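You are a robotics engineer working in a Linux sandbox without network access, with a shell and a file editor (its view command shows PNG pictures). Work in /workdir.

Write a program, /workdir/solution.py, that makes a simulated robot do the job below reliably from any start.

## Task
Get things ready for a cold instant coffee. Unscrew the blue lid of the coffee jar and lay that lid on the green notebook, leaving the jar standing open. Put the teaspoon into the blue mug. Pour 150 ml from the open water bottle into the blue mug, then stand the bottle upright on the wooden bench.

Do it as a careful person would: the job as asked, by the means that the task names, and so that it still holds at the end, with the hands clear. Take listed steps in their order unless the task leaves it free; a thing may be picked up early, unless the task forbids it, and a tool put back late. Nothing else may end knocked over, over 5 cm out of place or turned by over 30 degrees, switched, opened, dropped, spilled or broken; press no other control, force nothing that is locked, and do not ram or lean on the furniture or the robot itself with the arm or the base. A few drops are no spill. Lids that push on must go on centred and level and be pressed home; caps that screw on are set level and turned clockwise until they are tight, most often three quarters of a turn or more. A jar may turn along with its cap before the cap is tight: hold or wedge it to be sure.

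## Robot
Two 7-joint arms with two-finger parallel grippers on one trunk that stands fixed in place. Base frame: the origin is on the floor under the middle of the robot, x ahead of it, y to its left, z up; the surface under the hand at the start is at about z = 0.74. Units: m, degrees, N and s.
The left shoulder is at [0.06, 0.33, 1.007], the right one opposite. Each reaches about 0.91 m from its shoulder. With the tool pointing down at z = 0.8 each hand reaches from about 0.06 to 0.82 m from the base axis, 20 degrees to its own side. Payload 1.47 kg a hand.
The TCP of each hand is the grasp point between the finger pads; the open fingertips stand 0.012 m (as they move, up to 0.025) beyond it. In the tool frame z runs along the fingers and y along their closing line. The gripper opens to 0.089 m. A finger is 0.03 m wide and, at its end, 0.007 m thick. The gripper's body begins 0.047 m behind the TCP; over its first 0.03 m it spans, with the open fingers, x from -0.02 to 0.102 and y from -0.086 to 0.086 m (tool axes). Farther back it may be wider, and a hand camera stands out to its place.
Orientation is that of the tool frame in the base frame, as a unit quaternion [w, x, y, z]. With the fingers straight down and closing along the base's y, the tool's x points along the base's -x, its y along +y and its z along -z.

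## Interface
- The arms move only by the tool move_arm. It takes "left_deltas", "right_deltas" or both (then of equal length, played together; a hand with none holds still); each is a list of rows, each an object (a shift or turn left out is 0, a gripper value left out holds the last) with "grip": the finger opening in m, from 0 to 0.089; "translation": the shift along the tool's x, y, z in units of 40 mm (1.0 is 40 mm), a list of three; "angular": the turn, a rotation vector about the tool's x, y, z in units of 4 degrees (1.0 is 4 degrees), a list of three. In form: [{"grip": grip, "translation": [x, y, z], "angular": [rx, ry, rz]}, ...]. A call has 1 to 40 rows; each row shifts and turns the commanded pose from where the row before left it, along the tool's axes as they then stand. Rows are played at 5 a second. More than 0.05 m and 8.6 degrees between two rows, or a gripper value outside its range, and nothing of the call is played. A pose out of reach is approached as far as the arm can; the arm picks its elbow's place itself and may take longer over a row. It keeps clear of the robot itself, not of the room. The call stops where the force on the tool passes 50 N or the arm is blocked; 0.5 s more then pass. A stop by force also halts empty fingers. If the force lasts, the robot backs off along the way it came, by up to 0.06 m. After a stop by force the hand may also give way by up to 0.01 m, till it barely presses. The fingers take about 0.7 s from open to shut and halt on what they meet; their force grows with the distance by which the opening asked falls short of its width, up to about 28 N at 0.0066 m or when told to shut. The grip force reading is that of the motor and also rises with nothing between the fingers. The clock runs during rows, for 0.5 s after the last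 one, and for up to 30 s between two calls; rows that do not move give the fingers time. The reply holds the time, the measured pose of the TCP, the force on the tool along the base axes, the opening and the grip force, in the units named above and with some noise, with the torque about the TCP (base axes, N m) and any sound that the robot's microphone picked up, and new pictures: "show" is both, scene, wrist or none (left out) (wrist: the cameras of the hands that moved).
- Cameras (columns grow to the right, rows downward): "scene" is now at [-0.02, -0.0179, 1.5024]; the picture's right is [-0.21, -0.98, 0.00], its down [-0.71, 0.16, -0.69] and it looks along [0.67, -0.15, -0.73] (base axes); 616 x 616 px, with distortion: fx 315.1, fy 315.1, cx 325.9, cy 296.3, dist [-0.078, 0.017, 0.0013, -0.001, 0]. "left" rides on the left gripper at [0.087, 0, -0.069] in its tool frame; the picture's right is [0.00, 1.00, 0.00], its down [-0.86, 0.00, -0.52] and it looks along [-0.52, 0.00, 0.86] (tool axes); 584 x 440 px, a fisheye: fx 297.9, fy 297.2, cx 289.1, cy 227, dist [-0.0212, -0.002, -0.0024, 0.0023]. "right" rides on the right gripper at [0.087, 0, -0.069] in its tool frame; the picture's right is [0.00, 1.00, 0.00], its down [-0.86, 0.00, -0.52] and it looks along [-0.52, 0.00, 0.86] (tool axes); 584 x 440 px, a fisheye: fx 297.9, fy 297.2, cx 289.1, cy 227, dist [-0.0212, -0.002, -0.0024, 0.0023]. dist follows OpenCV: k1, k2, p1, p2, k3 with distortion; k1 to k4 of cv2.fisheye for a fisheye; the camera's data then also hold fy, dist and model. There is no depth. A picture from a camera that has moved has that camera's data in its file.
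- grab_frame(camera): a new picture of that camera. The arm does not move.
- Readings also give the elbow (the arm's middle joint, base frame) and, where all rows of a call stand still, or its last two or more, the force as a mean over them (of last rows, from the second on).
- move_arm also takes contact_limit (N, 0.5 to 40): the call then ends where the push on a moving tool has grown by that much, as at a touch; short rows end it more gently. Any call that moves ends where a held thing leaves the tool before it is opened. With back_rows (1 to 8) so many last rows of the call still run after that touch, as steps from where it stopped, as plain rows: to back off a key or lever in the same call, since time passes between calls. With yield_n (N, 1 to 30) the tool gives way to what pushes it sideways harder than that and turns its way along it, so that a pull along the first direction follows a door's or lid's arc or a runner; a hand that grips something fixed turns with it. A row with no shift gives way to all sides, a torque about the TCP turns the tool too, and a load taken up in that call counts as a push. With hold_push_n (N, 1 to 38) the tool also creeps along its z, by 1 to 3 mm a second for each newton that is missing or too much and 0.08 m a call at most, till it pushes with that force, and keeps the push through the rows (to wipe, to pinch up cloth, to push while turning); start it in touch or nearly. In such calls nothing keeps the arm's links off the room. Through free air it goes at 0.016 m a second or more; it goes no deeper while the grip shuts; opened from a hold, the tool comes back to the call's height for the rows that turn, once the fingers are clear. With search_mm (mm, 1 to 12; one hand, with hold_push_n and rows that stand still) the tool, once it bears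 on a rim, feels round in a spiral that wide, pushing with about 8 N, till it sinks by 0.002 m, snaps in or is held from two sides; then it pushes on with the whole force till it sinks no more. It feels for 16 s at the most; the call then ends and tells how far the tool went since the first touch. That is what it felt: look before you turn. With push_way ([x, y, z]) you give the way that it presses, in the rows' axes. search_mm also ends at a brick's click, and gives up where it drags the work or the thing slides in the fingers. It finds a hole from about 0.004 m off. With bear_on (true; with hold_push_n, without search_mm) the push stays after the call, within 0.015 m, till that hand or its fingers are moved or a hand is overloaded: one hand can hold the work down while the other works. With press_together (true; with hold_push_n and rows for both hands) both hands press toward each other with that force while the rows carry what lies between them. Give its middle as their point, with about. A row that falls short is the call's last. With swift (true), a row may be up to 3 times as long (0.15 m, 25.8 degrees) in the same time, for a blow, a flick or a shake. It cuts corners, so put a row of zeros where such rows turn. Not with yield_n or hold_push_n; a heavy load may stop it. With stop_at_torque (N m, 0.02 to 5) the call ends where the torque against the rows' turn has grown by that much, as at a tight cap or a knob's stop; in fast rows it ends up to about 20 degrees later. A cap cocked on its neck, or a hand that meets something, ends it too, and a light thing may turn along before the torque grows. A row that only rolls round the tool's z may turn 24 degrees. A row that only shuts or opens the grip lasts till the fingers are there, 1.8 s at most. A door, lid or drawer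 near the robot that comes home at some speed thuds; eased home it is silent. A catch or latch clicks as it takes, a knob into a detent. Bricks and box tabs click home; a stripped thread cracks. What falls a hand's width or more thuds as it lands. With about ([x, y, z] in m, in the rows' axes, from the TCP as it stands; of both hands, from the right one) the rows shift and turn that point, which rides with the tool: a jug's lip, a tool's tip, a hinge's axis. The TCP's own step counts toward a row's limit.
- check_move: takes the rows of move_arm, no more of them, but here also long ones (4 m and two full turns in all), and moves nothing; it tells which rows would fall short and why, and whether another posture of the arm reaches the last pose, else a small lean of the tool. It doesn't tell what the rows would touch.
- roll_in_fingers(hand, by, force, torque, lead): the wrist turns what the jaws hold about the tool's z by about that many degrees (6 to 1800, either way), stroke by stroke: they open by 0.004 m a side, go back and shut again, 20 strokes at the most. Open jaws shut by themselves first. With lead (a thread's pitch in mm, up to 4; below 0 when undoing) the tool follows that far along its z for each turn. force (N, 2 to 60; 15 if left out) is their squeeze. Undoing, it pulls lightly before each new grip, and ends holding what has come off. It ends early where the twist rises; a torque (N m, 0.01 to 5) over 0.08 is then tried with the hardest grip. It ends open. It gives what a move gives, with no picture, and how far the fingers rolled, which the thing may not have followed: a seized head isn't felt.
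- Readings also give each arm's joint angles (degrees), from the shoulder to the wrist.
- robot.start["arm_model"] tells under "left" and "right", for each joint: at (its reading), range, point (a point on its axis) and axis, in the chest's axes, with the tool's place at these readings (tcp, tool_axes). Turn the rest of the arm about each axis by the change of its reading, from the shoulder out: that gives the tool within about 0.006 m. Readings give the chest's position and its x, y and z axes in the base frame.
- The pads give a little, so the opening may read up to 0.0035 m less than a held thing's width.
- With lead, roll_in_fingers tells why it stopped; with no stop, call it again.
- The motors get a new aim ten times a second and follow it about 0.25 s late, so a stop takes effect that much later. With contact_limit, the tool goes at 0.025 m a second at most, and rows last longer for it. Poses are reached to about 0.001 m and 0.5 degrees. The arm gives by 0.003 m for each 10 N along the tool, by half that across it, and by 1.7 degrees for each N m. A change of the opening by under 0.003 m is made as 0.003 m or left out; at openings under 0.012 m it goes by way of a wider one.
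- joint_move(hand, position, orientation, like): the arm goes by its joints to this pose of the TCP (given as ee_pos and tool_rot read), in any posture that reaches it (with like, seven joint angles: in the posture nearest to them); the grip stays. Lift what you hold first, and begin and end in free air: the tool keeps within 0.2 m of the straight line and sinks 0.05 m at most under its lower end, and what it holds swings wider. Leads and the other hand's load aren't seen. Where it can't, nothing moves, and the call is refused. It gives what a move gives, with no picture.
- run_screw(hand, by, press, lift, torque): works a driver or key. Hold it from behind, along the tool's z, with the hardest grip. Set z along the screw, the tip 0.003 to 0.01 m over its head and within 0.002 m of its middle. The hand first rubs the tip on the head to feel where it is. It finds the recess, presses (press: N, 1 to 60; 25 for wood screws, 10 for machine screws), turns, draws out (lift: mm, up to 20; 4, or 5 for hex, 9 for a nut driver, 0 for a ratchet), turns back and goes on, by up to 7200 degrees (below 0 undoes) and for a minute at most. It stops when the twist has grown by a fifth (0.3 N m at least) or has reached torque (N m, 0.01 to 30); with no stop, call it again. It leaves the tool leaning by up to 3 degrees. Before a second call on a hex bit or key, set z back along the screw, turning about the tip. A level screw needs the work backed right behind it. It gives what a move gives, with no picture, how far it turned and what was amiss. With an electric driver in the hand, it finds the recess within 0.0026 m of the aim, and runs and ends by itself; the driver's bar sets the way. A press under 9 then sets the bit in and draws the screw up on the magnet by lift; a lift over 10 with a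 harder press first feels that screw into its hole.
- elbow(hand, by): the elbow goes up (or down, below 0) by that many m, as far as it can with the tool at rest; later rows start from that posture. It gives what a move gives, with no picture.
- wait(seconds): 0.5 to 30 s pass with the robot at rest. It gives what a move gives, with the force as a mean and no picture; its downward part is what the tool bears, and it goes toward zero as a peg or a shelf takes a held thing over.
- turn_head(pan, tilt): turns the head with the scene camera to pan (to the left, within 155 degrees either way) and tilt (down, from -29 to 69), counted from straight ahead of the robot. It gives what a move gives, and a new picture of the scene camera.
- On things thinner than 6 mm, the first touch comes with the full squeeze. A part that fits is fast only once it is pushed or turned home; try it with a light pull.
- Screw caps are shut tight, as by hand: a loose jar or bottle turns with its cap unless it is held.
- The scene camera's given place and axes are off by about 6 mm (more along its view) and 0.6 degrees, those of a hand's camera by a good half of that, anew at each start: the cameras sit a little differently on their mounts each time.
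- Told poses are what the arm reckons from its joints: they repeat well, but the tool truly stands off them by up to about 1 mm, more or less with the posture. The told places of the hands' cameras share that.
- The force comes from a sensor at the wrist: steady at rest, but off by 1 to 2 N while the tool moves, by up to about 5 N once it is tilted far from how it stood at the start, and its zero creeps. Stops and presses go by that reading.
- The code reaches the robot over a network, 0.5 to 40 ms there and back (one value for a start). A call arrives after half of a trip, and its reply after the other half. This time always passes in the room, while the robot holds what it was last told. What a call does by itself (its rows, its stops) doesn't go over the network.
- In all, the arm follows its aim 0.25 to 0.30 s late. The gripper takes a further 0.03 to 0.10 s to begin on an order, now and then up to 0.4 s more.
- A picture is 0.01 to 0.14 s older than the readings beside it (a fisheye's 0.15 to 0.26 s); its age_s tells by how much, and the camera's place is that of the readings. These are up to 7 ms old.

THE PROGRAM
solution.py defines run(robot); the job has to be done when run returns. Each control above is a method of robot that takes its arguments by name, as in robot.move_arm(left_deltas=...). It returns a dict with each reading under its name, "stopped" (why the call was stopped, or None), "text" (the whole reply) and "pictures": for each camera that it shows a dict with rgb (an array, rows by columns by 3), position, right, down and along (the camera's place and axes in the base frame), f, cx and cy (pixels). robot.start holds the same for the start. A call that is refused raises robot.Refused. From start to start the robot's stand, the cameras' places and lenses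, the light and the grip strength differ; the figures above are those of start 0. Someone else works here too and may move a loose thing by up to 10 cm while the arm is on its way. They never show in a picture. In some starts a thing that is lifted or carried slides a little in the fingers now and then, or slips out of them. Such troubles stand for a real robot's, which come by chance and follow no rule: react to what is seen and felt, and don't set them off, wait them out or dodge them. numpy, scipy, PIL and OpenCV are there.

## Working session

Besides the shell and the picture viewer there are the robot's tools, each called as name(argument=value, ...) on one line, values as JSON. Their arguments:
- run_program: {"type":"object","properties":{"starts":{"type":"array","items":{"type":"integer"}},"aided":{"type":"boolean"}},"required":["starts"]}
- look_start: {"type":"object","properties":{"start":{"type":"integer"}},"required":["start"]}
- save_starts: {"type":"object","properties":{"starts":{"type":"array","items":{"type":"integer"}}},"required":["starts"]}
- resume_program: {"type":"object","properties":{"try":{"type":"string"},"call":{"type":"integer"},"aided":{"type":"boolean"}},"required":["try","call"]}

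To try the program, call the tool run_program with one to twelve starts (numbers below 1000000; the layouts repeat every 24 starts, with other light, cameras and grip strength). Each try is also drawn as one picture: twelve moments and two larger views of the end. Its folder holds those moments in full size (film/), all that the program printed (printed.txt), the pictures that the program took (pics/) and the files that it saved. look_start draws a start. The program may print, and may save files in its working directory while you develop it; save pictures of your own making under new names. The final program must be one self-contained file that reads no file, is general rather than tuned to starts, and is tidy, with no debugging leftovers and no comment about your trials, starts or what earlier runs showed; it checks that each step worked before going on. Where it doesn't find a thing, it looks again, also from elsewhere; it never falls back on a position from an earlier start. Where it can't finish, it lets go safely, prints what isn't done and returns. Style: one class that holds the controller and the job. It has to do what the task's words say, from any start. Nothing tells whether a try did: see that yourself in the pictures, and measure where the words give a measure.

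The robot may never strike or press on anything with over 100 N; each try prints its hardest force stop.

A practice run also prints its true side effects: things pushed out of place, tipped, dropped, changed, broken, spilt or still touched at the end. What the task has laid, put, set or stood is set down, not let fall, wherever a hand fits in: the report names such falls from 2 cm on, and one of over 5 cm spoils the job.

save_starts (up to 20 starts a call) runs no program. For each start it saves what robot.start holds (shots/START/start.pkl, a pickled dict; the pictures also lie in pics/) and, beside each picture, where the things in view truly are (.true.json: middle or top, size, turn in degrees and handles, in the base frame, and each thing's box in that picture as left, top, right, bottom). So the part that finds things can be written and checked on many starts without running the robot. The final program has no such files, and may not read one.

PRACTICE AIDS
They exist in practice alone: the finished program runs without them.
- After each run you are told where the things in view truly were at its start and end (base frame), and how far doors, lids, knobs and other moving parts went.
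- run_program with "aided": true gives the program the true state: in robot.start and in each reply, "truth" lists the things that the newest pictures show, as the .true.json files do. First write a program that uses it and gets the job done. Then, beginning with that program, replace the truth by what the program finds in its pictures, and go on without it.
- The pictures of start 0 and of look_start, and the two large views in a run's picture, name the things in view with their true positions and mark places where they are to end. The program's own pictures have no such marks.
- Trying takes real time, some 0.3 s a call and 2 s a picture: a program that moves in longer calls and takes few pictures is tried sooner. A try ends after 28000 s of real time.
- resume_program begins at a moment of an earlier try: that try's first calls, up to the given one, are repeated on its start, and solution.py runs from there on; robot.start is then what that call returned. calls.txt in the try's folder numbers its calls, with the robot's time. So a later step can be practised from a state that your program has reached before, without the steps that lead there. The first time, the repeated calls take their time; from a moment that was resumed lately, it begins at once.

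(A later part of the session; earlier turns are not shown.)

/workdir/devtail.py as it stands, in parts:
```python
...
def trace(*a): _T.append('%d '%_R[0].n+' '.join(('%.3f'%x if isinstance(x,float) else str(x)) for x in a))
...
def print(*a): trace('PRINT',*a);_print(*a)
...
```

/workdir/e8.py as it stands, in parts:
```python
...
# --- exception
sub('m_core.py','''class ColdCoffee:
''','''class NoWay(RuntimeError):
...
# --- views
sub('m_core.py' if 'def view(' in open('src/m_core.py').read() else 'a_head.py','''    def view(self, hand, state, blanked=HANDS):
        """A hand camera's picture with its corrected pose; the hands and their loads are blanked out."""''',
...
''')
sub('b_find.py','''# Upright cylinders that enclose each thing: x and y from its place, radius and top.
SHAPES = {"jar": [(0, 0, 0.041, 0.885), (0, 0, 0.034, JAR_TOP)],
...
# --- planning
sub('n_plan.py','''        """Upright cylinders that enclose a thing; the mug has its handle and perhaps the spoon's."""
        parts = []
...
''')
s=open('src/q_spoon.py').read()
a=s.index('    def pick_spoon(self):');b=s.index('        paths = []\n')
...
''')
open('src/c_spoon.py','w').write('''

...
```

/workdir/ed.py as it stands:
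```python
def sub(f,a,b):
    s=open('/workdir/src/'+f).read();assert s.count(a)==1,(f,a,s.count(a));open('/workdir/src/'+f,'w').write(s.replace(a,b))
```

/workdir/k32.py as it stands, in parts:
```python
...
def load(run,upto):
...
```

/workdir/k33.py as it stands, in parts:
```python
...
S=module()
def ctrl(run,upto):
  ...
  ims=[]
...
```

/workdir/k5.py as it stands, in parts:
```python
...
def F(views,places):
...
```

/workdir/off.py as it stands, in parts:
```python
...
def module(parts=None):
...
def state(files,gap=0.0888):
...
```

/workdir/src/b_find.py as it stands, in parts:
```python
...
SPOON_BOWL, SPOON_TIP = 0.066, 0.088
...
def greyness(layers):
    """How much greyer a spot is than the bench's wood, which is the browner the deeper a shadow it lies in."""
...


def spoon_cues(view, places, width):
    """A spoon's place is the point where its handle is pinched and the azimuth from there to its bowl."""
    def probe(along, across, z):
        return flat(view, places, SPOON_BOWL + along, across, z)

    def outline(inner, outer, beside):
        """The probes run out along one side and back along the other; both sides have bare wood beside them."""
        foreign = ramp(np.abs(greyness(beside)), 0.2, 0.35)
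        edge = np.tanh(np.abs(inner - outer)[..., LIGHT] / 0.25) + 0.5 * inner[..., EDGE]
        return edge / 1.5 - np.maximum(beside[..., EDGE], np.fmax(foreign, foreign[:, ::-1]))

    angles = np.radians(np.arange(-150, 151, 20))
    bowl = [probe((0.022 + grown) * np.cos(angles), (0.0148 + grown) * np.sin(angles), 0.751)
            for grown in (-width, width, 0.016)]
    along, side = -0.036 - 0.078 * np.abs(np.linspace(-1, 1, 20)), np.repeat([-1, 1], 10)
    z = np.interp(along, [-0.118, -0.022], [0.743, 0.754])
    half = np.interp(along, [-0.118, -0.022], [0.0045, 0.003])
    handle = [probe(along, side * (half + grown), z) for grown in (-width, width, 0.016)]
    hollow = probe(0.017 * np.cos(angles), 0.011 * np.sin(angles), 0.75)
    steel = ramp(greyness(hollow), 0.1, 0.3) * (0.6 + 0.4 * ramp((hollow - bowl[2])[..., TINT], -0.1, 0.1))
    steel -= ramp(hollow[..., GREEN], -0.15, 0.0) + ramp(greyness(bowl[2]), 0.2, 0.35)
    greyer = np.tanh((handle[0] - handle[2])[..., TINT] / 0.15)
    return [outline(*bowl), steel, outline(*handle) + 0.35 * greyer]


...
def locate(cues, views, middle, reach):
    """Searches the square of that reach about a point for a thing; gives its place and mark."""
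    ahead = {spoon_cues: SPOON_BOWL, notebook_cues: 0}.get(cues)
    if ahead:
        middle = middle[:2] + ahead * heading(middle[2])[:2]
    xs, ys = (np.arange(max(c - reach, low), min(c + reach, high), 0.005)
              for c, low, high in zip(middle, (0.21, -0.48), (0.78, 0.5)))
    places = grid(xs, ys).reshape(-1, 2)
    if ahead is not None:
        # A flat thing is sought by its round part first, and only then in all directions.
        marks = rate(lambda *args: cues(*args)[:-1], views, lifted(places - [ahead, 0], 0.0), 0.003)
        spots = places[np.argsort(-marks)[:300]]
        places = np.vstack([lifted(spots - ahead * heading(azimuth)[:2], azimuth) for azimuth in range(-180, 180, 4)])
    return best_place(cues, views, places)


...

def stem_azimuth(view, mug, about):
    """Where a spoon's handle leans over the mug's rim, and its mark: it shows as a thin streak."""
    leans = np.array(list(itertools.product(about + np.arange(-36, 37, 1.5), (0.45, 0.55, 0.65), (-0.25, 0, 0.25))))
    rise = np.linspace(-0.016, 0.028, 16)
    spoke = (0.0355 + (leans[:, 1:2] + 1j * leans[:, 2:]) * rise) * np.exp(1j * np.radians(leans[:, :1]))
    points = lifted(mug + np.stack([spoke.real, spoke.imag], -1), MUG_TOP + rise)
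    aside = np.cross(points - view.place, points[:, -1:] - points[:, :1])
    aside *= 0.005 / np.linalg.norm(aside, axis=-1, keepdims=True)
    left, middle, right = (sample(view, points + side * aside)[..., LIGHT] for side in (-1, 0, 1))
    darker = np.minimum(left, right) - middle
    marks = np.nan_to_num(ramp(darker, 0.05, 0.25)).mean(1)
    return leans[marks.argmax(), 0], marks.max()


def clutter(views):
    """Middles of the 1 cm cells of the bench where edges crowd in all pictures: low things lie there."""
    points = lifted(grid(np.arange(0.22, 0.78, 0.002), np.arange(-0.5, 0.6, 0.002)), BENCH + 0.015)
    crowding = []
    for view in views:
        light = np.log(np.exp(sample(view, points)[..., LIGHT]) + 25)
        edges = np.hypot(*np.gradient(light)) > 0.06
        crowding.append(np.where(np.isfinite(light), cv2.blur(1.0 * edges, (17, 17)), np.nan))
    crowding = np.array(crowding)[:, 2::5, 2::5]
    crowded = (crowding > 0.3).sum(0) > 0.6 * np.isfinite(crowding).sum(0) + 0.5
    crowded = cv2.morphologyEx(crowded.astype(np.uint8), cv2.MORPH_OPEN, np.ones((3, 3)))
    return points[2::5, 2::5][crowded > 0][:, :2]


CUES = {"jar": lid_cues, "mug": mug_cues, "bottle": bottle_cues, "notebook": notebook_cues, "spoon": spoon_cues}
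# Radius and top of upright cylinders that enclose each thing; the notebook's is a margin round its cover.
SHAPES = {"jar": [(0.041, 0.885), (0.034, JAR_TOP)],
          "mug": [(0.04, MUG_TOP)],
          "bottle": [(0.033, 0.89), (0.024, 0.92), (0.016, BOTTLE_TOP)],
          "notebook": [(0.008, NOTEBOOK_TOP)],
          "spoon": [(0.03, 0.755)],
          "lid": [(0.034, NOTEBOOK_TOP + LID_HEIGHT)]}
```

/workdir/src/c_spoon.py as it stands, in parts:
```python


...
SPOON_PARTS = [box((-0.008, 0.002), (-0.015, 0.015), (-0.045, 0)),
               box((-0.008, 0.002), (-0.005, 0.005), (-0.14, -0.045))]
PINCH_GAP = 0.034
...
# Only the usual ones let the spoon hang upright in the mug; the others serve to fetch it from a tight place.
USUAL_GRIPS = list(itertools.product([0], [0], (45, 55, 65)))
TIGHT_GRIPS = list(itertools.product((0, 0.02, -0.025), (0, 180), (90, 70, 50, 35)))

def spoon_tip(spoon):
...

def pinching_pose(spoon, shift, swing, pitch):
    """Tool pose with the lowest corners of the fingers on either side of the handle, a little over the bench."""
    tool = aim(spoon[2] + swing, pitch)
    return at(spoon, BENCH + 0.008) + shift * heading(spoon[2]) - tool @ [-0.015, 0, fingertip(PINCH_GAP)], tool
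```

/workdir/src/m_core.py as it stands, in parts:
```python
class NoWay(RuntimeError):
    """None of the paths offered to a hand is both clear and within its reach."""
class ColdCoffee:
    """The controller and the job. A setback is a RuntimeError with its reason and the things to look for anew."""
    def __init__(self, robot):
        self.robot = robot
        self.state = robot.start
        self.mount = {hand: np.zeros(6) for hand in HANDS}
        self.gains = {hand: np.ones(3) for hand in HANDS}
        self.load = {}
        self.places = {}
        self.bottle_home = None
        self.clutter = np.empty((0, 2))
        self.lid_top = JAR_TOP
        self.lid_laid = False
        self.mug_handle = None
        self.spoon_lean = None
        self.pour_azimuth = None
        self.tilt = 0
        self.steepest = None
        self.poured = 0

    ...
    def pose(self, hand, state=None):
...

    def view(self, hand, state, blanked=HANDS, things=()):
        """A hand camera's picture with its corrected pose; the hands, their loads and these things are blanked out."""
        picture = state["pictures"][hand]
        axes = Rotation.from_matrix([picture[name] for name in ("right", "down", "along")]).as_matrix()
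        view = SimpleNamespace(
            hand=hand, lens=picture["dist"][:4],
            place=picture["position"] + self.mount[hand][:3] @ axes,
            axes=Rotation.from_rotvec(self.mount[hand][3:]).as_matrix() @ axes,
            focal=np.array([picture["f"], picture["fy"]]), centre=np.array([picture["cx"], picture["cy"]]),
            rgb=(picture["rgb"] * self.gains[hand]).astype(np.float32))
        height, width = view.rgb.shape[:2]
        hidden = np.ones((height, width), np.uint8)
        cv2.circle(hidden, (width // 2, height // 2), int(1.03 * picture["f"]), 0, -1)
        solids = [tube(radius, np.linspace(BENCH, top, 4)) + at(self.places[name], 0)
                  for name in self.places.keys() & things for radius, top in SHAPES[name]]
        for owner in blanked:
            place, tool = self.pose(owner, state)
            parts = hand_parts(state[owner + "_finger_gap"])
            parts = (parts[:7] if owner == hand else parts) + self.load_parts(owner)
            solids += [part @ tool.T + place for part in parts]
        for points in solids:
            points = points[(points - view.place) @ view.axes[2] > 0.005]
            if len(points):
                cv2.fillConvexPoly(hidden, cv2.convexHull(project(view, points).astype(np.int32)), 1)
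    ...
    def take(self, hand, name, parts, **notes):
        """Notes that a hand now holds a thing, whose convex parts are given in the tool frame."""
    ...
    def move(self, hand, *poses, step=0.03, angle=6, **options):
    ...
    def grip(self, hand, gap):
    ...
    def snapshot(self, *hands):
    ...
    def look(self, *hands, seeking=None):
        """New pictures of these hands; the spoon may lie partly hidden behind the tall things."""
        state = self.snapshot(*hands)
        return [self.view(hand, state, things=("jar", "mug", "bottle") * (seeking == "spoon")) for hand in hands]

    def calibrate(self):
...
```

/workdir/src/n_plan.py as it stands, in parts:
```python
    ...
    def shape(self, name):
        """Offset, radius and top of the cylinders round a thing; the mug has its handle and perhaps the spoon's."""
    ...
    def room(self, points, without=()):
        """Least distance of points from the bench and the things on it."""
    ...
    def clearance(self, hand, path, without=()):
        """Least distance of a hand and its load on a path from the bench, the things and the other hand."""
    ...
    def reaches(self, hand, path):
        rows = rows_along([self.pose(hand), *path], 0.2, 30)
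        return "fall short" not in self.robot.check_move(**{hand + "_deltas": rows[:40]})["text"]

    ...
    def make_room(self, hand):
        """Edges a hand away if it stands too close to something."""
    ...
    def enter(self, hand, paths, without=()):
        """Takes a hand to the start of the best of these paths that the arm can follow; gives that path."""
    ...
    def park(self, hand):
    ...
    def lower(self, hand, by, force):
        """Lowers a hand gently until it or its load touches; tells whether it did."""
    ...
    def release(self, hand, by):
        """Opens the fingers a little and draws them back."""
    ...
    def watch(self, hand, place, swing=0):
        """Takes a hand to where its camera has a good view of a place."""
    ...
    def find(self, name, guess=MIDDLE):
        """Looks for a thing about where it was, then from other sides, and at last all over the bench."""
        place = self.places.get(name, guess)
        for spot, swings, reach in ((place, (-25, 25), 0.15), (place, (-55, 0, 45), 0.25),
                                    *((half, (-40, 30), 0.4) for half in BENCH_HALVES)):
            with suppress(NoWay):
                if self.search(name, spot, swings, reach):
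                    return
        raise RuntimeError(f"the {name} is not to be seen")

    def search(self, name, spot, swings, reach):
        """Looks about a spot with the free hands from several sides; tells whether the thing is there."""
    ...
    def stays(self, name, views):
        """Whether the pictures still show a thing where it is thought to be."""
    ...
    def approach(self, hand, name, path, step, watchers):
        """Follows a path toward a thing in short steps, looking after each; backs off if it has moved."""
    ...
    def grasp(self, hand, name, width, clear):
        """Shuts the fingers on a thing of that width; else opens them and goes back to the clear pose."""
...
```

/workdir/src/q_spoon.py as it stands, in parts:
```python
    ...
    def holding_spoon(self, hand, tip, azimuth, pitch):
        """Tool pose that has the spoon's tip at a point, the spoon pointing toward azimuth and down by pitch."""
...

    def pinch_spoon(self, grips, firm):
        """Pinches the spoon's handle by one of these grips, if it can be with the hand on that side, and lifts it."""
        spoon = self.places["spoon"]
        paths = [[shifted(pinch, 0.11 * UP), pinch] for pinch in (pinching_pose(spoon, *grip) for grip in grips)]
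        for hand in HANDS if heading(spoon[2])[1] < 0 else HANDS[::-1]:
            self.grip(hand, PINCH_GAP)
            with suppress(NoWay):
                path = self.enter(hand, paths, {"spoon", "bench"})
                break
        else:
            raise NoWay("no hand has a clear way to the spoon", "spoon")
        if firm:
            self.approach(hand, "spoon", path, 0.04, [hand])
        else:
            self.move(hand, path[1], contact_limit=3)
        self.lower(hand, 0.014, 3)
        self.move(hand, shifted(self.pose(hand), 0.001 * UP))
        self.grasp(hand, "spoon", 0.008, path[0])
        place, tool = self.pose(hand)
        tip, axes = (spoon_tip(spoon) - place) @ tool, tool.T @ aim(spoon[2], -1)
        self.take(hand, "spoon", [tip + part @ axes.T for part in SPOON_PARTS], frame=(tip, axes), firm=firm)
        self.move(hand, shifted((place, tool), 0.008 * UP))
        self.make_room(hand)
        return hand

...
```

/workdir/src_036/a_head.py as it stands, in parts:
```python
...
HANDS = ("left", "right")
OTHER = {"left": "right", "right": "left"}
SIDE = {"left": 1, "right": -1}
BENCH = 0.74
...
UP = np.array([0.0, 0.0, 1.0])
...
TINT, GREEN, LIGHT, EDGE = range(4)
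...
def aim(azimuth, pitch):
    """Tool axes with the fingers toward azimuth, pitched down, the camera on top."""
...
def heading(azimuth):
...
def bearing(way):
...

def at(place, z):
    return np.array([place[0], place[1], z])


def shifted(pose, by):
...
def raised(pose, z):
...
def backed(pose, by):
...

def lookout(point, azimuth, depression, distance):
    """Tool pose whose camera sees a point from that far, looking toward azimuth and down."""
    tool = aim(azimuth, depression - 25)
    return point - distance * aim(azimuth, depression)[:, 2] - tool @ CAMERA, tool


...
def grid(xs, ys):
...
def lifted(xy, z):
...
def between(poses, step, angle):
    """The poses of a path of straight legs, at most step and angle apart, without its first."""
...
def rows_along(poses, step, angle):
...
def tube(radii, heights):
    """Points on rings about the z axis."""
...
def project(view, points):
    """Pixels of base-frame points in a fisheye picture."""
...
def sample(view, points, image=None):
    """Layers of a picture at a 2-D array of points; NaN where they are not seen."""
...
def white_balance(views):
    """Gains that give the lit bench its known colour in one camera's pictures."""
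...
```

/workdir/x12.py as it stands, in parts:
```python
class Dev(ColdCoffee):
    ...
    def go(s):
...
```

View /workdir/v/a.png

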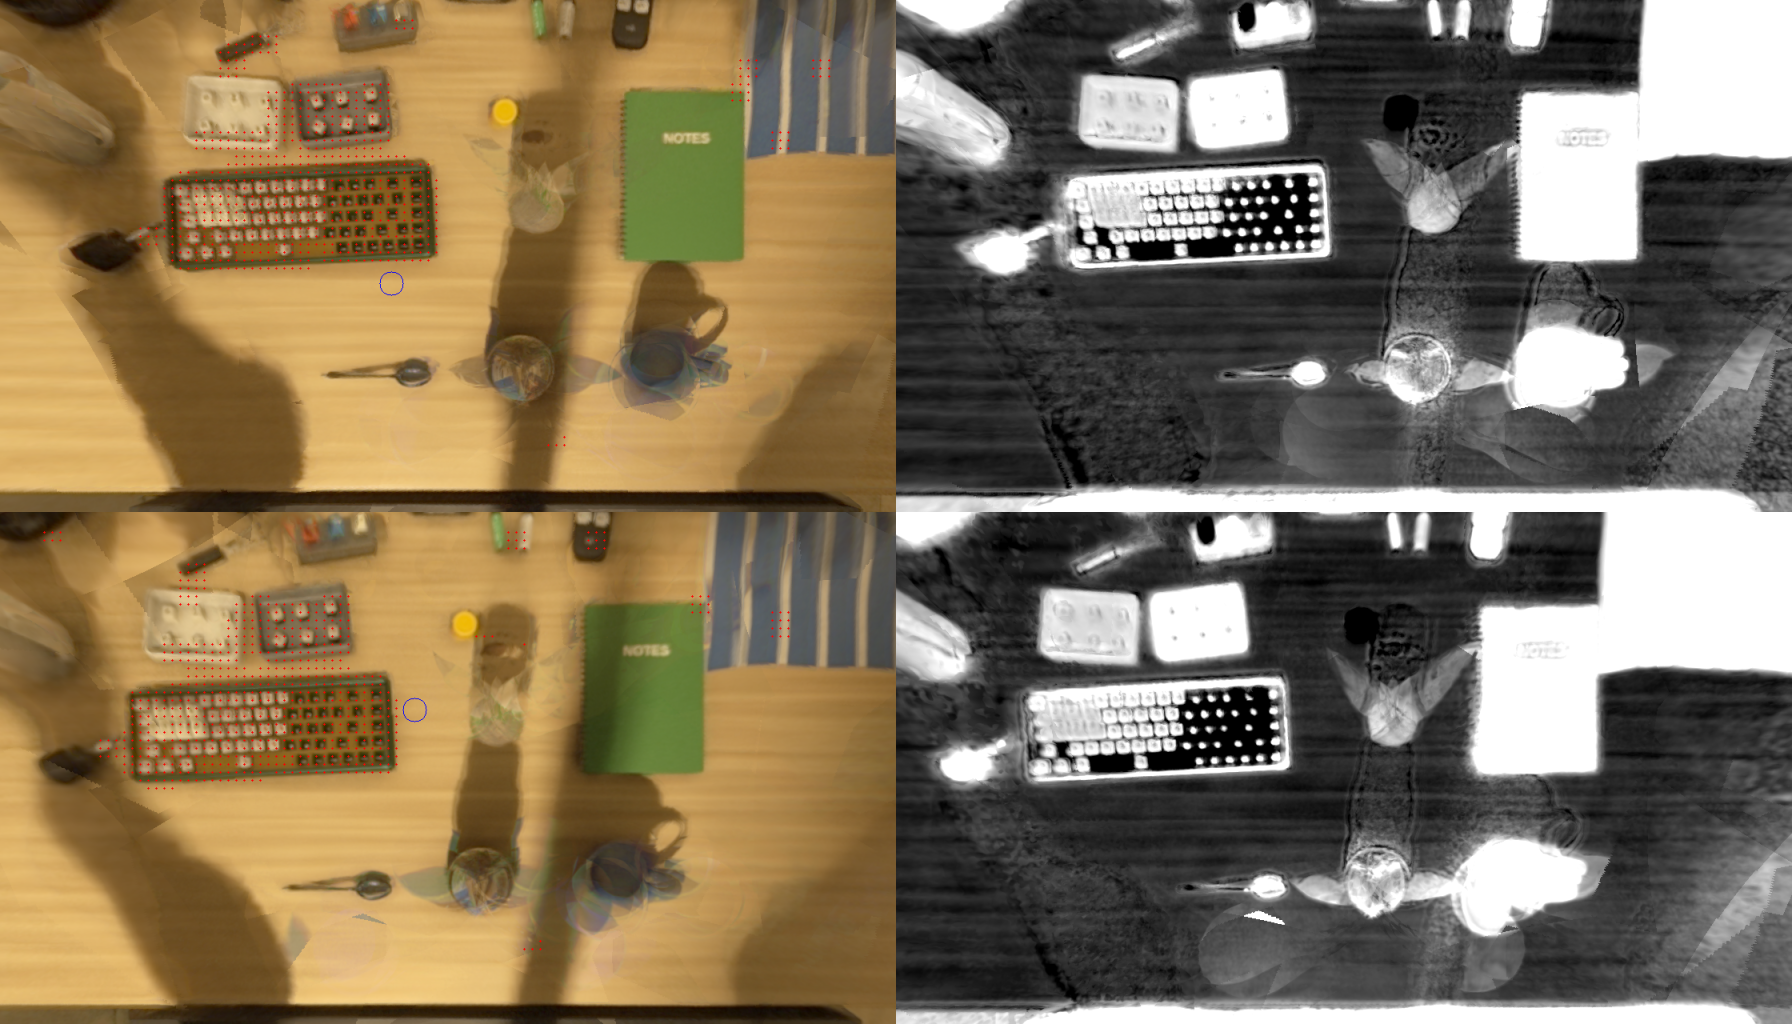

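```bash
cd /workdir; cat > e9.py <<'E'
from ed import sub
s=open('src/b_find.py').read()
a=s.index('def clutter(views):');b=s.index('CUES = {')
s=s[:a]+'''def clutter(views):
    """Middles of the 1 cm cells of the bench where low things lie: edges crowd there, or it is not wood."""
    points = lifted(grid(np.arange(0.22, 0.8, 0.002), np.arange(-0.5, 0.6, 0.002)), BENCH + 0.015)
    crowding, colour = [], []
    for view in views:
        layers = sample(view, points)
        light = np.log(np.exp(layers[..., LIGHT]) + 25)
        edges = np.hypot(*np.gradient(light)) > 0.06
        crowding.append(np.where(np.isfinite(light), cv2.blur(1.0 * edges, (17, 17)), np.nan))
        colour.append(cv2.blur(np.nan_to_num(np.abs(greyness(layers))), (5, 5)))
    crowding, colour = np.array([crowding, colour])[..., 2::5, 2::5]
    seen = np.isfinite(crowding).sum(0)
    crowded = cv2.morphologyEx(1.0 * ((crowding > 0.3).sum(0) > 0.6 * seen + 0.5), cv2.MORPH_OPEN, np.ones((3, 3)))
    return points[2::5, 2::5][(crowded > 0) | ((colour > 0.3).sum(0) > 0.7 * seen + 0.5)][:, :2]


'''+s[b:]
open('src/b_find.py','w').write(s)
sub('b_find.py','def spoon_cues(view, places, width):','def spoon_cues(view, places, width, prop=0):')
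sub('b_find.py','z = np.interp(along, [-0.118, -0.022], [0.743, 0.754])','z = np.interp(along, [-0.118, -0.022], [0.743 + prop, 0.754 + 0.2 * prop])')
sub('b_find.py','{spoon_cues: SPOON_BOWL, notebook_cues: 0}.get(cues)','{spoon_cues: SPOON_BOWL, notebook_cues: 0}.get(getattr(cues, "func", cues))')
E
python3 e9.py; cat > k34.py <<'E'
from k33 import *
from functools import partial
from scipy.spatial import cKDTree
import warnings;warnings.simplefilter('ignore')
def blank(c,v,cl,z=0.755):
    v=types.SimpleNamespace(**vars(v));m=np.zeros(v.rgb.shape[:2],np.uint8)
    for q in S.project(v,S.lifted(cl[:,None]+0.005*np.array([[1,1],[1,-1],[-1,-1],[-1,1]]),z)): cv2.fillConvexPoly(m,q.astype(np.int32),1)
    v.layers=np.where(m[...,None]>0,np.float32('nan'),v.layers);return v
ims=[]
for run,upto,truth,groups in(('runs/045_start0',420,(0.496,0.174,-139),[(245,250),(260,263),(271,276),(392,397),(407,410)]),('runs/045_start2',300,(0.603,0.145,-140),[(102,107),(120,123),(131,136),(161,166,175),(212,217),(227,230),(238,257),(281,284),(292,295)])):
    c,out=ctrl(run,upto);by={s['n']:s for s in out}
    views=[c.view(h,s) for s in out[:4] for h in S.HANDS]
    c.places=out[4]['mem']['places'];cl=S.clutter(views);cl=cl[cKDTree([p[:2] for p in c.places.values()]).query(cl)[0]>0.1]
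    xs=np.arange(0.8,0.16,-0.001);ys=np.arange(0.62,-0.5,-0.001);P=S.lifted(S.grid(xs,ys),0.75)
    im=(255*np.clip(np.nan_to_num(np.nanmedian([S.sample(v,P,v.rgb) for v in views],0))/255,0,1)**0.6).astype(np.uint8)[...,::-1].copy()
    for x,y in cl: cv2.circle(im,(int((0.62-y)*1000),int((0.8-x)*1000)),1,(0,0,255),-1)
    ims.append(im);print(run,truth)
    for g in groups:
        vs=[c.view(h,by[n],things=('jar','mug','bottle')) for n in g for h in by[n]['pictures']]
        v=vs[-1];mid=v.place+v.axes[2]*(0.74-v.place[2])/v.axes[2][2]
        mid,reach=(np.array([mid[0],mid[1],0])-[0.066,0,0],0.13) if len(vs)==2 else (np.array([0.45,0.1,0]),0.25)
        for tag,ws in(('plain',vs),('blank',[blank(c,v,cl) for v in vs])):
            r=[S.locate(partial(S.spoon_cues,prop=p),ws,mid,reach) for p in(0,0.015,0.03)]
            print(' ',g,tag,*['%s %.2f'%(np.round(p,3),m) for p,m in r])
cv2.imwrite('v/a.png',cv2.resize(np.hstack(ims),None,fx=0.75,fy=0.75,interpolation=cv2.INTER_AREA))
E
time python3 k34.py
```

```text
runs/045_start0 (0.496, 0.174, -139)
  (245, 250) plain [ 0.447  0.06  90.305] 0.41 [ 0.443  0.06  87.486] 0.32 [ 0.743  0.256 94.371] 0.29
  (245, 250) blank [ 0.447  0.061 89.658] 0.50 [ 0.445  0.064 83.416] 0.43 [ 0.399  0.092 38.767] 0.38
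  (260, 263) plain [ 0.449  0.071 88.058] 0.51 [ 0.448  0.071 87.328] 0.46 [ 0.403  0.088 44.547] 0.44
  (260, 263) blank [ 0.449  0.071 88.452] 0.50 [ 0.448  0.071 87.961] 0.45 [ 0.398  0.091 39.946] 0.44
  (271, 276) plain [ 0.451  0.064 87.497] 0.39 [ 0.453  0.064 89.709] 0.36 [ 0.448  0.064 86.776] 0.36
  (271, 276) blank [ 0.45   0.063 87.424] 0.52 [ 0.454  0.063 90.69 ] 0.47 [ 0.449  0.062 84.073] 0.45
  (392, 397) plain [  0.762   0.263 111.939] 0.28 [  0.577   0.16  -85.396] 0.30 [   0.497    0.175 -138.172] 0.27
  (392, 397) blank [ 0.45   0.062 85.238] 0.51 [ 0.446  0.064 83.957] 0.40 [ 0.394  0.106 25.648] 0.37
  (407, 410) plain [ 0.418  0.458 19.834] 0.56 [ 0.416  0.461 12.532] 0.54 [   0.547    0.496 -165.14 ] 0.52
  (407, 410) blank [ 0.457  0.32  81.485] 0.42 [ 0.451  0.326 74.909] 0.36 [   0.548    0.406 -175.371] 0.35
runs/045_start2 (0.603, 0.145, -140)
  (102, 107) plain [   0.614    0.14  -149.159] 0.24 [   0.603    0.148 -137.805] 0.27 [   0.607    0.149 -138.81 ] 0.28
  (102, 107) blank [   0.613    0.139 -149.565] 0.49 [   0.602    0.148 -138.3  ] 0.56 [   0.607    0.15  -138.817] 0.56
  (120, 123) plain [  0.311  -0.058 -22.984] 0.27 [  0.31   -0.061 -20.528] 0.27 [  0.308  -0.063 -17.776] 0.28
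  (120, 123) blank [  0.312  -0.058 -22.992] 0.27 [  0.31   -0.061 -20.525] 0.27 [  0.308  -0.063 -17.774] 0.28
  (131, 136) plain [ 0.305 -0.102 -3.978] 0.36 [ 0.306 -0.099 -3.445] 0.37 [ 0.305 -0.095 -6.357] 0.36
  (131, 136) blank [ 0.305 -0.102 -3.978] 0.36 [ 0.306 -0.099 -3.445] 0.37 [ 0.305 -0.095 -6.357] 0.36
  (161, 166, 175) plain [   0.33     0.226 -179.534] 0.25 [   0.606    0.141 -142.826] 0.30 [   0.603    0.15  -137.041] 0.24
  (161, 166, 175) blank [   0.61     0.137 -147.867] 0.48 [   0.607    0.143 -142.991] 0.56 [   0.605    0.144 -141.693] 0.53
  (212, 217) plain [   0.611    0.144 -143.423] 0.32 [   0.612    0.146 -142.155] 0.33 [   0.607    0.151 -137.602] 0.30
  (212, 217) blank [   0.613    0.141 -148.436] 0.64 [   0.61     0.147 -142.953] 0.67 [   0.607    0.149 -140.14 ] 0.65
  (227, 230) plain [   0.61     0.147 -140.517] 0.42 [   0.607    0.147 -140.091] 0.55 [   0.607    0.15  -138.275] 0.50
  (227, 230) blank [   0.61     0.148 -141.305] 0.73 [   0.606    0.148 -140.821] 0.76 [   0.604    0.149 -139.319] 0.77
  (238, 257) plain [   0.599    0.147 -136.454] 0.36 [   0.611    0.154 -137.171] 0.38 [   0.611    0.149 -140.353] 0.45
  (238, 257) blank [   0.595    0.153 -131.625] 0.67 [   0.597    0.15  -133.91 ] 0.61 [   0.604    0.143 -141.762] 0.66
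  (281, 284) plain [   0.616    0.148 -145.143] 0.41 [   0.614    0.151 -141.136] 0.42 [   0.444    0.055 -172.654] 0.41
  (281, 284) blank [   0.608    0.142 -145.066] 0.60 [   0.607    0.144 -142.762] 0.59 [   0.602    0.145 -140.855] 0.57
  (292, 295) plain [ 0.309 -0.104 -5.088] 0.45 [ 0.309 -0.101 -8.049] 0.47 [ 0.309 -0.1   -9.65 ] 0.48
  (292, 295) blank [ 0.309 -0.104 -5.088] 0.45 [ 0.309 -0.101 -8.049] 0.47 [ 0.309 -0.1   -9.65 ] 0.48
real	1m18.484s
user	1m18.653s
sys	0m4.423s
```

View /workdir/v/a.png

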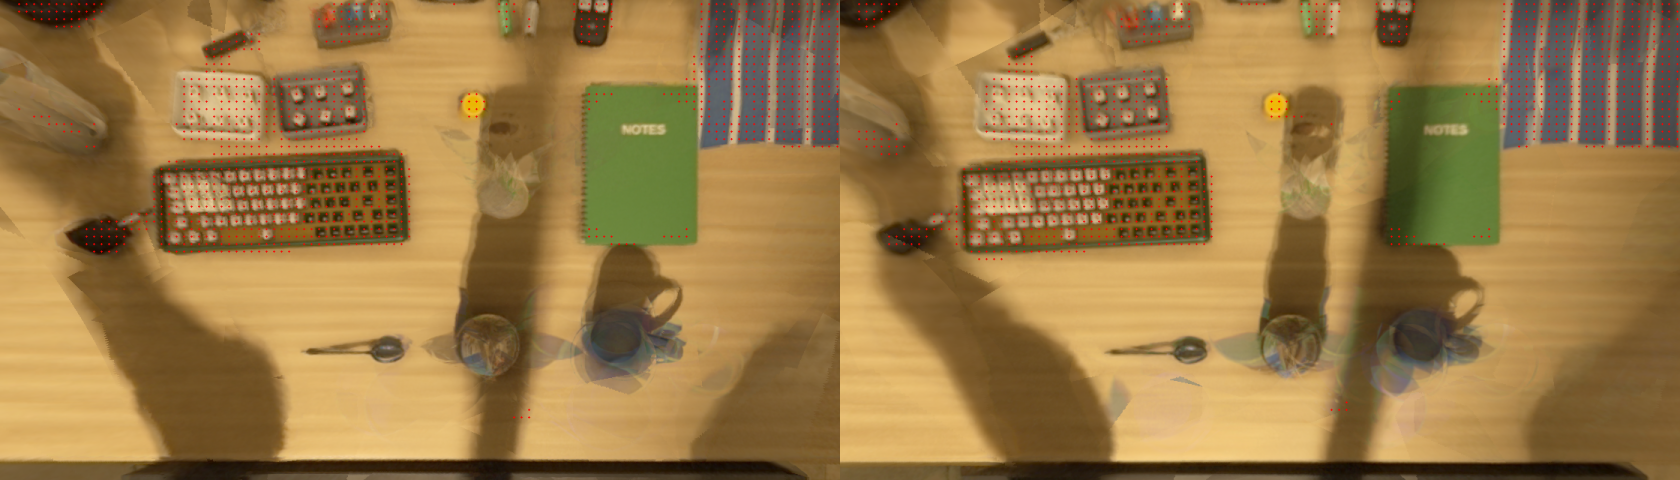

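```bash
cd /workdir; cat > k35.py <<'E'
from off import *
import warnings;warnings.simplefilter('ignore')
from multiprocessing import Pool
from scipy.spatial import cKDTree
S=module()
def one(run):
    ns=sorted({os.path.basename(f).split('_')[0] for f in glob.glob(f'{run}/pics/*.png')},key=int)[:4]
    sts=[state([f for f in glob.glob(f'{run}/pics/{n}_*.png') if 'scene' not in f]) for n in ns]
    c=S.ColdCoffee(types.SimpleNamespace(start=sts[0]))
    views=[c.view(h,s) for s in sts for h in S.HANDS]
    c.gains={h:S.white_balance([v for v in views if v.hand==h]) for h in S.HANDS}
    views=[c.view(h,s) for s in sts for h in S.HANDS]
    y0={0:0,1:0.1,2:0.05}[int(run.split('start')[1])%3]
    cl=S.clutter(views)-[0,y0]
    cl=cl[cKDTree([(0.34,-0.03),(0.33,0.17),(0.35,-0.2),(0.54,-0.05),(0.58,-0.23)]).query(cl)[0]>0.1]
    return run,cl
if __name__=='__main__':
    runs=[r for p in('026','027','029','032','036') for r in sorted(glob.glob(f'runs/{p}_*'))]
    im=np.zeros((62,125))
    with Pool(4) as P:
        res=P.map(one,runs)
    out=[]
    for run,cl in res:
        z=((cl[:,0]<0.455)&(cl[:,1]<0.38)&(cl[:,1]>-0.4)).sum();out.append((int(z),run[5:]))
        for x,y in cl: im[int((0.81-x)*100),int((0.62-y)*100)]+=1
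    print(len(out),sorted(out)[::-1][:14])
    cv2.imwrite('v/a.png',cv2.resize((255*(im/len(runs)).clip(0,1)**0.4).astype(np.uint8),None,fx=8,fy=8,interpolation=0))
E
nproc; time python3 k35.py
python3 - <<'E'
import pickle,glob,numpy as np
from scipy.spatial.transform import Rotation
for d in sorted(glob.glob('runs/02[67]_*')+glob.glob('runs/037_*')+glob.glob('runs/045_*')):
    log,ex=pickle.load(open(d+'/log.pkl','rb'));best=[(9,),(9,)];short=[]
    for s in log:
        if s['call']=='check_move':continue
        for h,side in(('left',1),('right',-1)):
            w,x,y,z=s[h+'_tool_rot'];p=np.array(s[h+'_ee_pos'])-0.247*Rotation.from_quat([x,y,z,w]).as_matrix()[:,2]
            if s['n']>8:
                best[0]=min(best[0],(round(float(np.linalg.norm(p-[0.06,0.33*side,1.007])),3),h[0],s['n'],s[h+'_joint angles'][3]));best[1]=min(best[1],(round(float(np.hypot(*p[:2])),3),h[0],s['n']))
        if 'out of reach' in s['text']:short.append(s['n'])
    print(d[5:],best,short[:6],log[-1].get('stops so far',''))
E
```

```text
2
56 [(48, '026_start43'), (42, '027_start46'), (38, '036_start14419'), (35, '029_start64'), (35, '026_start19'), (27, '036_start28816'), (27, '029_start68'), (27, '026_start20'), (26, '026_start22'), (25, '029_start70'), (23, '029_start67'), (18, '036_start43223'), (18, '036_start21614'), (18, '029_start63')]
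026_start17 [(0.162, 'l', 144, 168.0), (0.237, 'l', 94)] [9, 12, 15, 18, 48, 69] 
026_start19 [(0.202, 'l', 265, 159.7), (0.205, 'l', 264)] [9, 12, 15, 18, 48, 69] 
026_start20 [(0.204, 'l', 144, 160.5), (0.204, 'l', 144)] [9, 12, 15, 18, 48, 69] 
026_start21 [(0.202, 'l', 144, 162.0), (0.205, 'l', 92)] [9, 12, 15, 18, 48, 69] 
026_start22 [(0.201, 'l', 144, 161.0), (0.204, 'l', 143)] [9, 12, 15, 18, 48, 69] 
026_start23 [(0.201, 'l', 144, 162.4), (0.206, 'l', 143)] [9, 12, 15, 18, 48, 69] 
026_start41 [(0.162, 'l', 144, 167.9), (0.242, 'l', 96)] [9, 12, 15, 18, 48, 69] 
026_start42 [(0.235, 'l', 92, 174.0), (0.213, 'l', 92)] [9, 12, 15, 18, 48, 69] 
026_start43 [(0.176, 'l', 231, 181.2), (0.146, 'l', 185)] [9, 12, 15, 18, 48, 80] 
026_start44 [(0.194, 'l', 158, 167.3), (0.196, 'l', 164)] [9, 12, 15, 18, 48, 69] 
027_start42 [(0.202, 'l', 202, 159.2), (0.136, 'l', 97)] [9, 12, 15, 18, 48, 69] 
027_start45 [(0.204, 'l', 143, 159.4), (0.202, 'l', 146)] [9, 12, 15, 18, 48, 69] 
027_start46 [(0.19, 'l', 158, 167.5), (0.199, 'l', 158)] [9, 12, 15, 18, 48, 69] 
027_start47 [(0.204, 'l', 143, 161.3), (0.203, 'l', 144)] [9, 12, 15, 18, 48, 69] 
027_start48 [(0.247, 'l', 146, 149.1), (0.17, 'l', 149)] [9, 12, 15, 18, 48, 69] 
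027_start49 [(0.162, 'l', 143, 167.8), (0.237, 'l', 96)] [9, 12, 15, 18, 48, 69] 
027_start50 [(0.202, 'l', 143, 161.6), (0.205, 'l', 142)] [9, 12, 15, 18, 48, 69] 
027_start51 [(0.248, 'l', 146, 148.9), (0.171, 'l', 145)] [9, 12, 15, 18, 48, 69] 
027_start52 [(0.161, 'l', 143, 168.0), (0.239, 'l', 97)] [9, 12, 15, 18, 48, 69] 
027_start53 [(0.203, 'l', 143, 159.8), (0.204, 'l', 142)] [9, 12, 15, 18, 48, 69] 
037_start28816 [(0.202, 'l', 143, 160.8), (0.205, 'l', 144)] [9, 12, 15, 18, 48, 69] 
045_start0 [(0.183, 'r', 147, 175.7), (0.154, 'l', 240)] [9, 12, 15, 18, 46, 49] 
045_start1 [(0.164, 'r', 198, 179.9), (0.013, 'r', 623)] [9, 12, 15, 18, 63, 66] 11
045_start2 [(0.213, 'r', 119, 174.6), (0.179, 'r', 2114)] [9, 12, 15, 18, 58, 61] 
045_start3 [(0.196, 'l', 102, 177.7), (0.171, 'r', 368)] [9, 12, 15, 18, 44, 47] 
real	0m9.384s
user	0m16.252s
sys	0m1.860s
```

View /workdir/v/a.png

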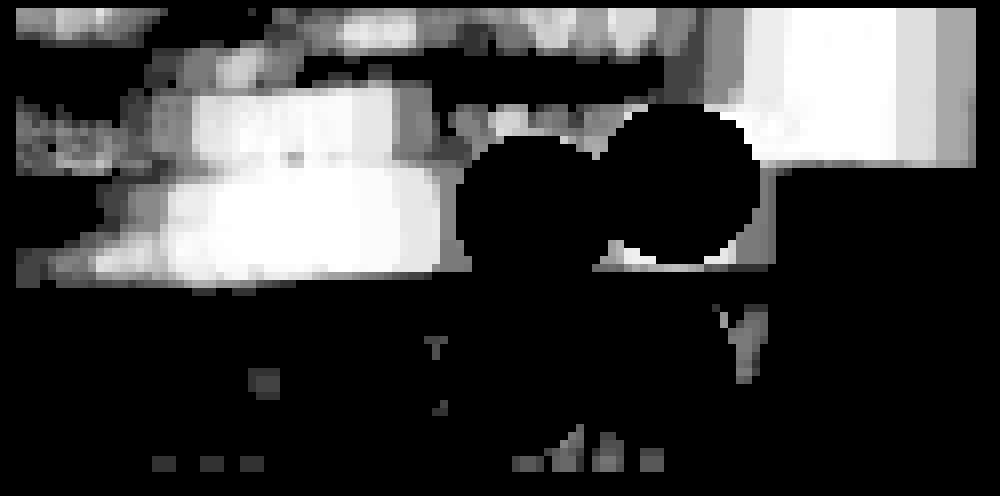

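```bash
cd /workdir; cat > e10.py <<'E'
from ed import sub
sub('b_find.py','def spoon_cues(view, places, width, prop=0):','def spoon_cues(view, places, width):')
sub('b_find.py','[0.743 + prop, 0.754 + 0.2 * prop])','[0.743, 0.754])')
sub('b_find.py','.get(getattr(cues, "func", cues))','.get(cues)')
sub('b_find.py','def stem_azimuth(view, mug, about):','def stem_azimuth(view, mug, azimuths):')
sub('b_find.py','about + np.arange(-36, 37, 1.5), (0.45','azimuths, (0.45')
sub('a_head.py','''def lookout(point''','''def wrist(pose):
    return backed(pose, 0.247)[0]


def comfortable(hand, pose):
    """Whether the wrist is well in front of the trunk, and the arm neither folded up nor stretched out."""
    return wrist(pose)[0] > 0.2 and 0.245 < np.linalg.norm(wrist(pose) - [0.06, 0.33 * SIDE[hand], 1.007]) < 0.7


def alike(pose, other):
    return np.linalg.norm(pose[0] - other[0]) < 0.01 and np.trace(pose[1].T @ other[1]) > 2.98


def lookout(point''')
sub('a_head.py','''def at(place, z):''','''def wrapped(degrees):
    return (degrees + 180) % 360 - 180


def at(place, z):''')
sub('m_core.py','''    def view(self, hand, state, blanked=HANDS, things=()):
        """A hand camera's picture with its corrected pose; the hands, their loads and these things are blanked out."""''',
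'''    def view(self, hand, state, blanked=HANDS, solids=()):
        """A hand camera's picture with its corrected pose; the hands, their loads and these solids are blanked out."""''')
sub('m_core.py','''        solids = [tube(radius, np.linspace(BENCH, top, 4)) + at(self.places[name], 0)
                  for name in self.places.keys() & things for radius, top in SHAPES[name]]
''','''        solids = list(solids)
''')
sub('m_core.py','''        """New pictures of these hands; the spoon may lie partly hidden behind the tall things."""
        state = self.snapshot(*hands)
        return [self.view(hand, state, things=("jar", "mug", "bottle") * (seeking == "spoon")) for hand in hands]
''','''        """New pictures of these hands; when the spoon is sought, what may hide it or pass for it is blanked out."""
        state, solids = self.snapshot(*hands), []
        if seeking == "spoon":
            solids += [tube(radius, np.linspace(BENCH, top, 4)) + at(self.places[name], 0)
                       for name in self.places.keys() & {"jar", "mug", "bottle"} for radius, top in SHAPES[name]]
            solids += list(lifted(self.clutter[:, None] + grid(*[[-0.005, 0.005]] * 2).reshape(-1, 2), BENCH + 0.015))
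        return [self.view(hand, state, solids=solids) for hand in hands]
''')
sub('m_core.py','''        self.spoon_lean = None
''','''        self.vain_pinches = []
        self.spoon_lean = None
''')
sub('n_plan.py','''        rows = rows_along([self.pose(hand), *path], 0.2, 30)
        return "fall short"''','''        """Whether an arm can follow a path, and without bringing its wrist to the trunk."""
        if any(np.linalg.norm(wrist(pose)[:2]) < 0.15 for pose in between(path, 0.05, 15)):
            return False
        rows = rows_along([self.pose(hand), *path], 0.2, 30)
        return "fall short"''')
sub('n_plan.py','''                if self.search(name, spot, swings, reach):
                    return
''','''                if self.search(name, spot, swings, reach) or name == "spoon" and self.fell_into_mug():
                    return
''')
s=open('src/q_spoon.py').read()
a=s.index('    def pinch_spoon(')
s=s[:a]+'''    def ways_to_pinch(self, hand, grips, least):
        """Paths down to those grips on the spoon that suit an arm, have that much room and have not failed yet."""
        spoon = self.places["spoon"]
        for shift, swing, pitch in grips:
            pinch = pinching_pose(spoon, shift, swing, pitch)
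            path, without = [shifted(pinch, 0.11 * UP), pinch], {"spoon", "bench"}
            if (comfortable(hand, pinch) and not any(alike(pinch, vain) for vain in self.vain_pinches)
                    and (swing % 180 == 0 or self.room(spoon_points(spoon + [0, 0, swing]), without) > least)
                    and self.clearance(hand, path, without) > least):
                yield path

    def pinch_spoon(self, usual):
        """Pinches the spoon's handle by a usual grip or by any, if it can be with the nearer hand, and lifts it."""
        spoon = self.places["spoon"]
        for hand in HANDS if wrist(pinching_pose(spoon, *USUAL_GRIPS[0]))[1] > -0.03 else HANDS[::-1]:
            self.grip(hand, PINCH_GAP)
            paths = list(self.ways_to_pinch(hand, *((USUAL_GRIPS, 0.003) if usual else (OTHER_GRIPS, 0))))
            with suppress(NoWay):
                path = self.enter(hand, paths, {"spoon", "bench"})
                break
        else:
            raise NoWay("no hand has a clear way to the spoon", "spoon")
        self.vain_pinches.append(path[1])
        if usual:
            self.approach(hand, "spoon", path, 0.04, [hand])
        if usual or not self.move(hand, path[1], step=0.002, contact_limit=3):
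            self.lower(hand, 0.014, 3)
        self.move(hand, shifted(self.pose(hand), 0.001 * UP))
        self.grasp(hand, "spoon", 0.008, path[0])
        self.vain_pinches.clear()
        place, tool = self.pose(hand)
        # The shutting fingers have turned the spoon square to their closing line.
        spoon[2] += (bearing(tool[:, 1]) - spoon[2]) % 180 - 90
        tip, axes = (spoon_tip(spoon) - place) @ tool, tool.T @ aim(spoon[2], -1)
        self.take(hand, "spoon", [tip + part @ axes.T for part in SPOON_PARTS], frame=(tip, axes), firm=usual)
        self.move(hand, shifted((place, tool), 0.008 * UP))
        self.make_room(hand)
        return hand

    def lay_spoon_out(self, hand):
        """Lays the spoon down on the nearest spot where there is room for the usual grip."""
        spoon, paths = self.load[hand].place, {}
        spots = np.array(list(itertools.product(np.arange(0.3, 0.51, 0.04), np.arange(-0.4, 0.41, 0.04),
                                                (-150, -120, -90, -60, 60, 90, 120, 150))))
        efforts = np.linalg.norm(spots[:, :2] - spoon[:2], axis=1) + 0.001 * np.abs(wrapped(spots[:, 2] - spoon[2]))
        for spot in spots[np.argsort(efforts)][np.sort(efforts) > 0.04]:
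            pinch = pinching_pose(spot, *USUAL_GRIPS[0])
            if len(paths) < 30 and any(comfortable(each, pinch) for each in HANDS):
                path = [self.holding_spoon(hand, spoon_tip(spot) + up * UP, spot[2], -1) for up in (0.02, 0.005)]
                needed = np.vstack([self.outline(hand, [pinch], False), spoon_points(spot)])
                if comfortable(hand, path[1]) and self.room(needed, {"bench"}) > 0.025:
                    paths[tuple(spot)] = path
        path = self.enter(hand, list(paths.values()), {"bench"})
        self.lower(hand, 0.045, 3)
        self.places["spoon"] = np.array(next(spot for spot in paths if paths[spot] is path))
        self.release(hand, 0.02)
        self.park(hand)
        self.find("spoon")

    def pick_spoon(self):
        """Pinches the spoon's handle and raises it until it hangs upright; from a tight place it is fetched first."""
        try:
            hand = self.pinch_spoon(usual=True)
        except NoWay:
            self.lay_spoon_out(self.pinch_spoon(usual=False))
            hand = self.pinch_spoon(usual=True)
        spoon, paths = self.load[hand].place, []
        for back, azimuth in itertools.product((0, 0.05), (-150, 180, -120, 150, spoon[2])):
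            drift = max(0.32 - spoon[0], 0) * heading(0) - back * heading(spoon[2])
            paths.append([self.pose(hand)])
            for part in (0.25, 0.5, 0.75, 1):
                way, pitch = spoon[2] + part * wrapped(azimuth - spoon[2]), 88 * part
                tip = at(spoon, 0.76) + part * drift + SPOON_TIP * np.cos(np.radians(pitch)) * heading(way)
                paths[-1].append(self.holding_spoon(hand, tip, way, pitch))
        paths.append([self.pose(hand), raised(self.pose(hand), 0.95)])
        self.move(hand, *self.enter(hand, paths, {"bench"})[1:], step=0.008, angle=5)
        return hand

    def see_spoon_lean(self, hand, azimuths):
        """Looks from up to three sides whether the spoon's handle leans over the mug's rim, and notes where."""
        for swing in (10, -25, 40):
            self.watch(hand, self.places["mug"], swing)
            lean, mark = stem_azimuth(*self.look(hand), self.places["mug"], azimuths)
            if mark > 0.42:
                self.spoon_lean = lean - self.mug_handle
                self.places.pop("spoon", None)
                return True
        return False

    def fell_into_mug(self):
        """Whether a spoon that was lost close to the mug stands in it."""
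        return (self.places.keys() >= {"spoon", "mug"}
                and np.linalg.norm(self.places["spoon"][:2] - self.places["mug"]) < 0.06
                and self.see_spoon_lean("right", np.arange(-180, 180, 1.5)))

    def put_spoon(self):
        """Lowers the spoon into the mug, leans it toward the far rim and lets it go."""
        if self.spoon_lean is not None:
            return
        for hand in [hand for hand, load in self.load.items() if not load.firm]:
            self.lay_spoon_out(hand)
        hand = next(iter(self.load), None) or self.pick_spoon()
        mug = self.places["mug"]
        self.watch(OTHER[hand], mug, 10)
        steps = ((0, 0.875, 88), (0, 0.8, 88), (0.018, 0.775, 66))
        paths = {azimuth: [self.holding_spoon(hand, at(mug, z) + out * heading(azimuth), azimuth, pitch)
                           for out, z, pitch in steps] for azimuth in (-160, 180, -140, 160, -120)}
        path = self.enter(hand, list(paths.values()), {"load", "mug"})
        self.approach(hand, "mug", path[:2], 0.026, HANDS)
        if not self.move(hand, path[2], step=0.004, angle=3, contact_limit=3):
            self.lower(hand, 0.04, 2)
        lean = next(azimuth for azimuth in paths if paths[azimuth] is path) + 180
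        self.release(hand, 0.012)
        self.spoon_lean = lean - self.mug_handle
        self.park(hand)
        if not self.stays("mug", self.look(OTHER[hand])):
            self.find("mug")
        if not self.see_spoon_lean(OTHER[hand], self.mug_handle + self.spoon_lean + np.arange(-36, 37, 1.5)):
            self.spoon_lean, self.places["spoon"] = None, np.append(mug, 0)
            raise RuntimeError("the spoon is not in the mug", "spoon")
'''
open('src/q_spoon.py','w').write(s)
sub('c_spoon.py','''USUAL_GRIPS = list(itertools.product([0], [0], (45, 55, 65)))
TIGHT_GRIPS =''','''USUAL_GRIPS = list(itertools.product([0], (0, -20, 20, -35, 35), (45, 55, 65)))
OTHER_GRIPS =''')
sub('c_spoon.py','''def pinching_pose(''','''def spoon_points(spoon):
    return spoon_tip(spoon) + np.vstack(SPOON_PARTS) @ aim(spoon[2], 0).T


def pinching_pose(''')
E
python3 e10.py && ./fin.sh; awk 'length>120{print FILENAME": "FNR}' src/*.py
cat > k36.py <<'E'
from k33 import *
import warnings;warnings.simplefilter('ignore')
# all-round stem marks: mug empty vs spoon in it, right camera at lookout range
for run in sorted(glob.glob('runs/027_*')+glob.glob('runs/026_*')+glob.glob('runs/045_start[12]')):
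    c,out=ctrl(run,700);E=[];F=[]
    for st in out[4:]:
        m=st['mem']
        if 'right' not in st['pictures'] or 'mug' not in m['places'] or m['load']:continue
        v=c.view('right',st);d=S.at(m['places']['mug'],0.83)-v.place
        if np.linalg.norm(d)>0.45 or d@v.axes[2]/np.linalg.norm(d)<0.93:continue
        l,k=S.stem_azimuth(v,m['places']['mug'],np.arange(-180,180,1.5))
        (E if m['spoon_lean'] is None else F).append('%d/%.2f'%(l,k))
    print(run[5:],'empty',*E[:9],'| in',*F[:3])
E
python3 k36.py
```

```text
026_start17 empty | in 22/1.00 22/1.00
026_start19 empty | in 22/0.94 22/0.92
026_start20 empty | in -120/1.00 19/0.88
026_start21 empty | in 21/0.88 21/0.91
026_start22 empty | in -81/0.99 21/0.91
026_start23 empty | in -120/0.82 22/0.84
026_start41 empty | in 22/0.94 22/0.94
026_start42 empty | in 19/0.81 19/0.81
026_start43 empty | in 22/1.00 22/1.00
026_start44 empty | in -100/1.00 -100/1.00 -109/0.97
027_start42 empty | in -120/0.87 0/0.82
027_start45 empty | in 21/0.88 21/0.88
027_start46 empty | in 19/0.98 18/1.00 21/0.92
027_start47 empty | in 18/0.84 19/0.84
027_start48 empty | in -102/0.56 -100/0.76
027_start49 empty | in 19/1.00 19/1.00
027_start50 empty | in 21/0.88 21/0.88
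027_start51 empty -114/0.34 -84/0.33 | in -78/0.76 -78/0.80 21/1.00
027_start52 empty | in 22/0.75 21/0.86
027_start53 empty | in -121/0.92 -121/0.90
045_start1 empty 1/0.36 -159/0.51 | in
045_start2 empty -108/0.51 -46/0.36 -117/0.64 -25/0.39 -76/0.54 -39/0.39 | in
```

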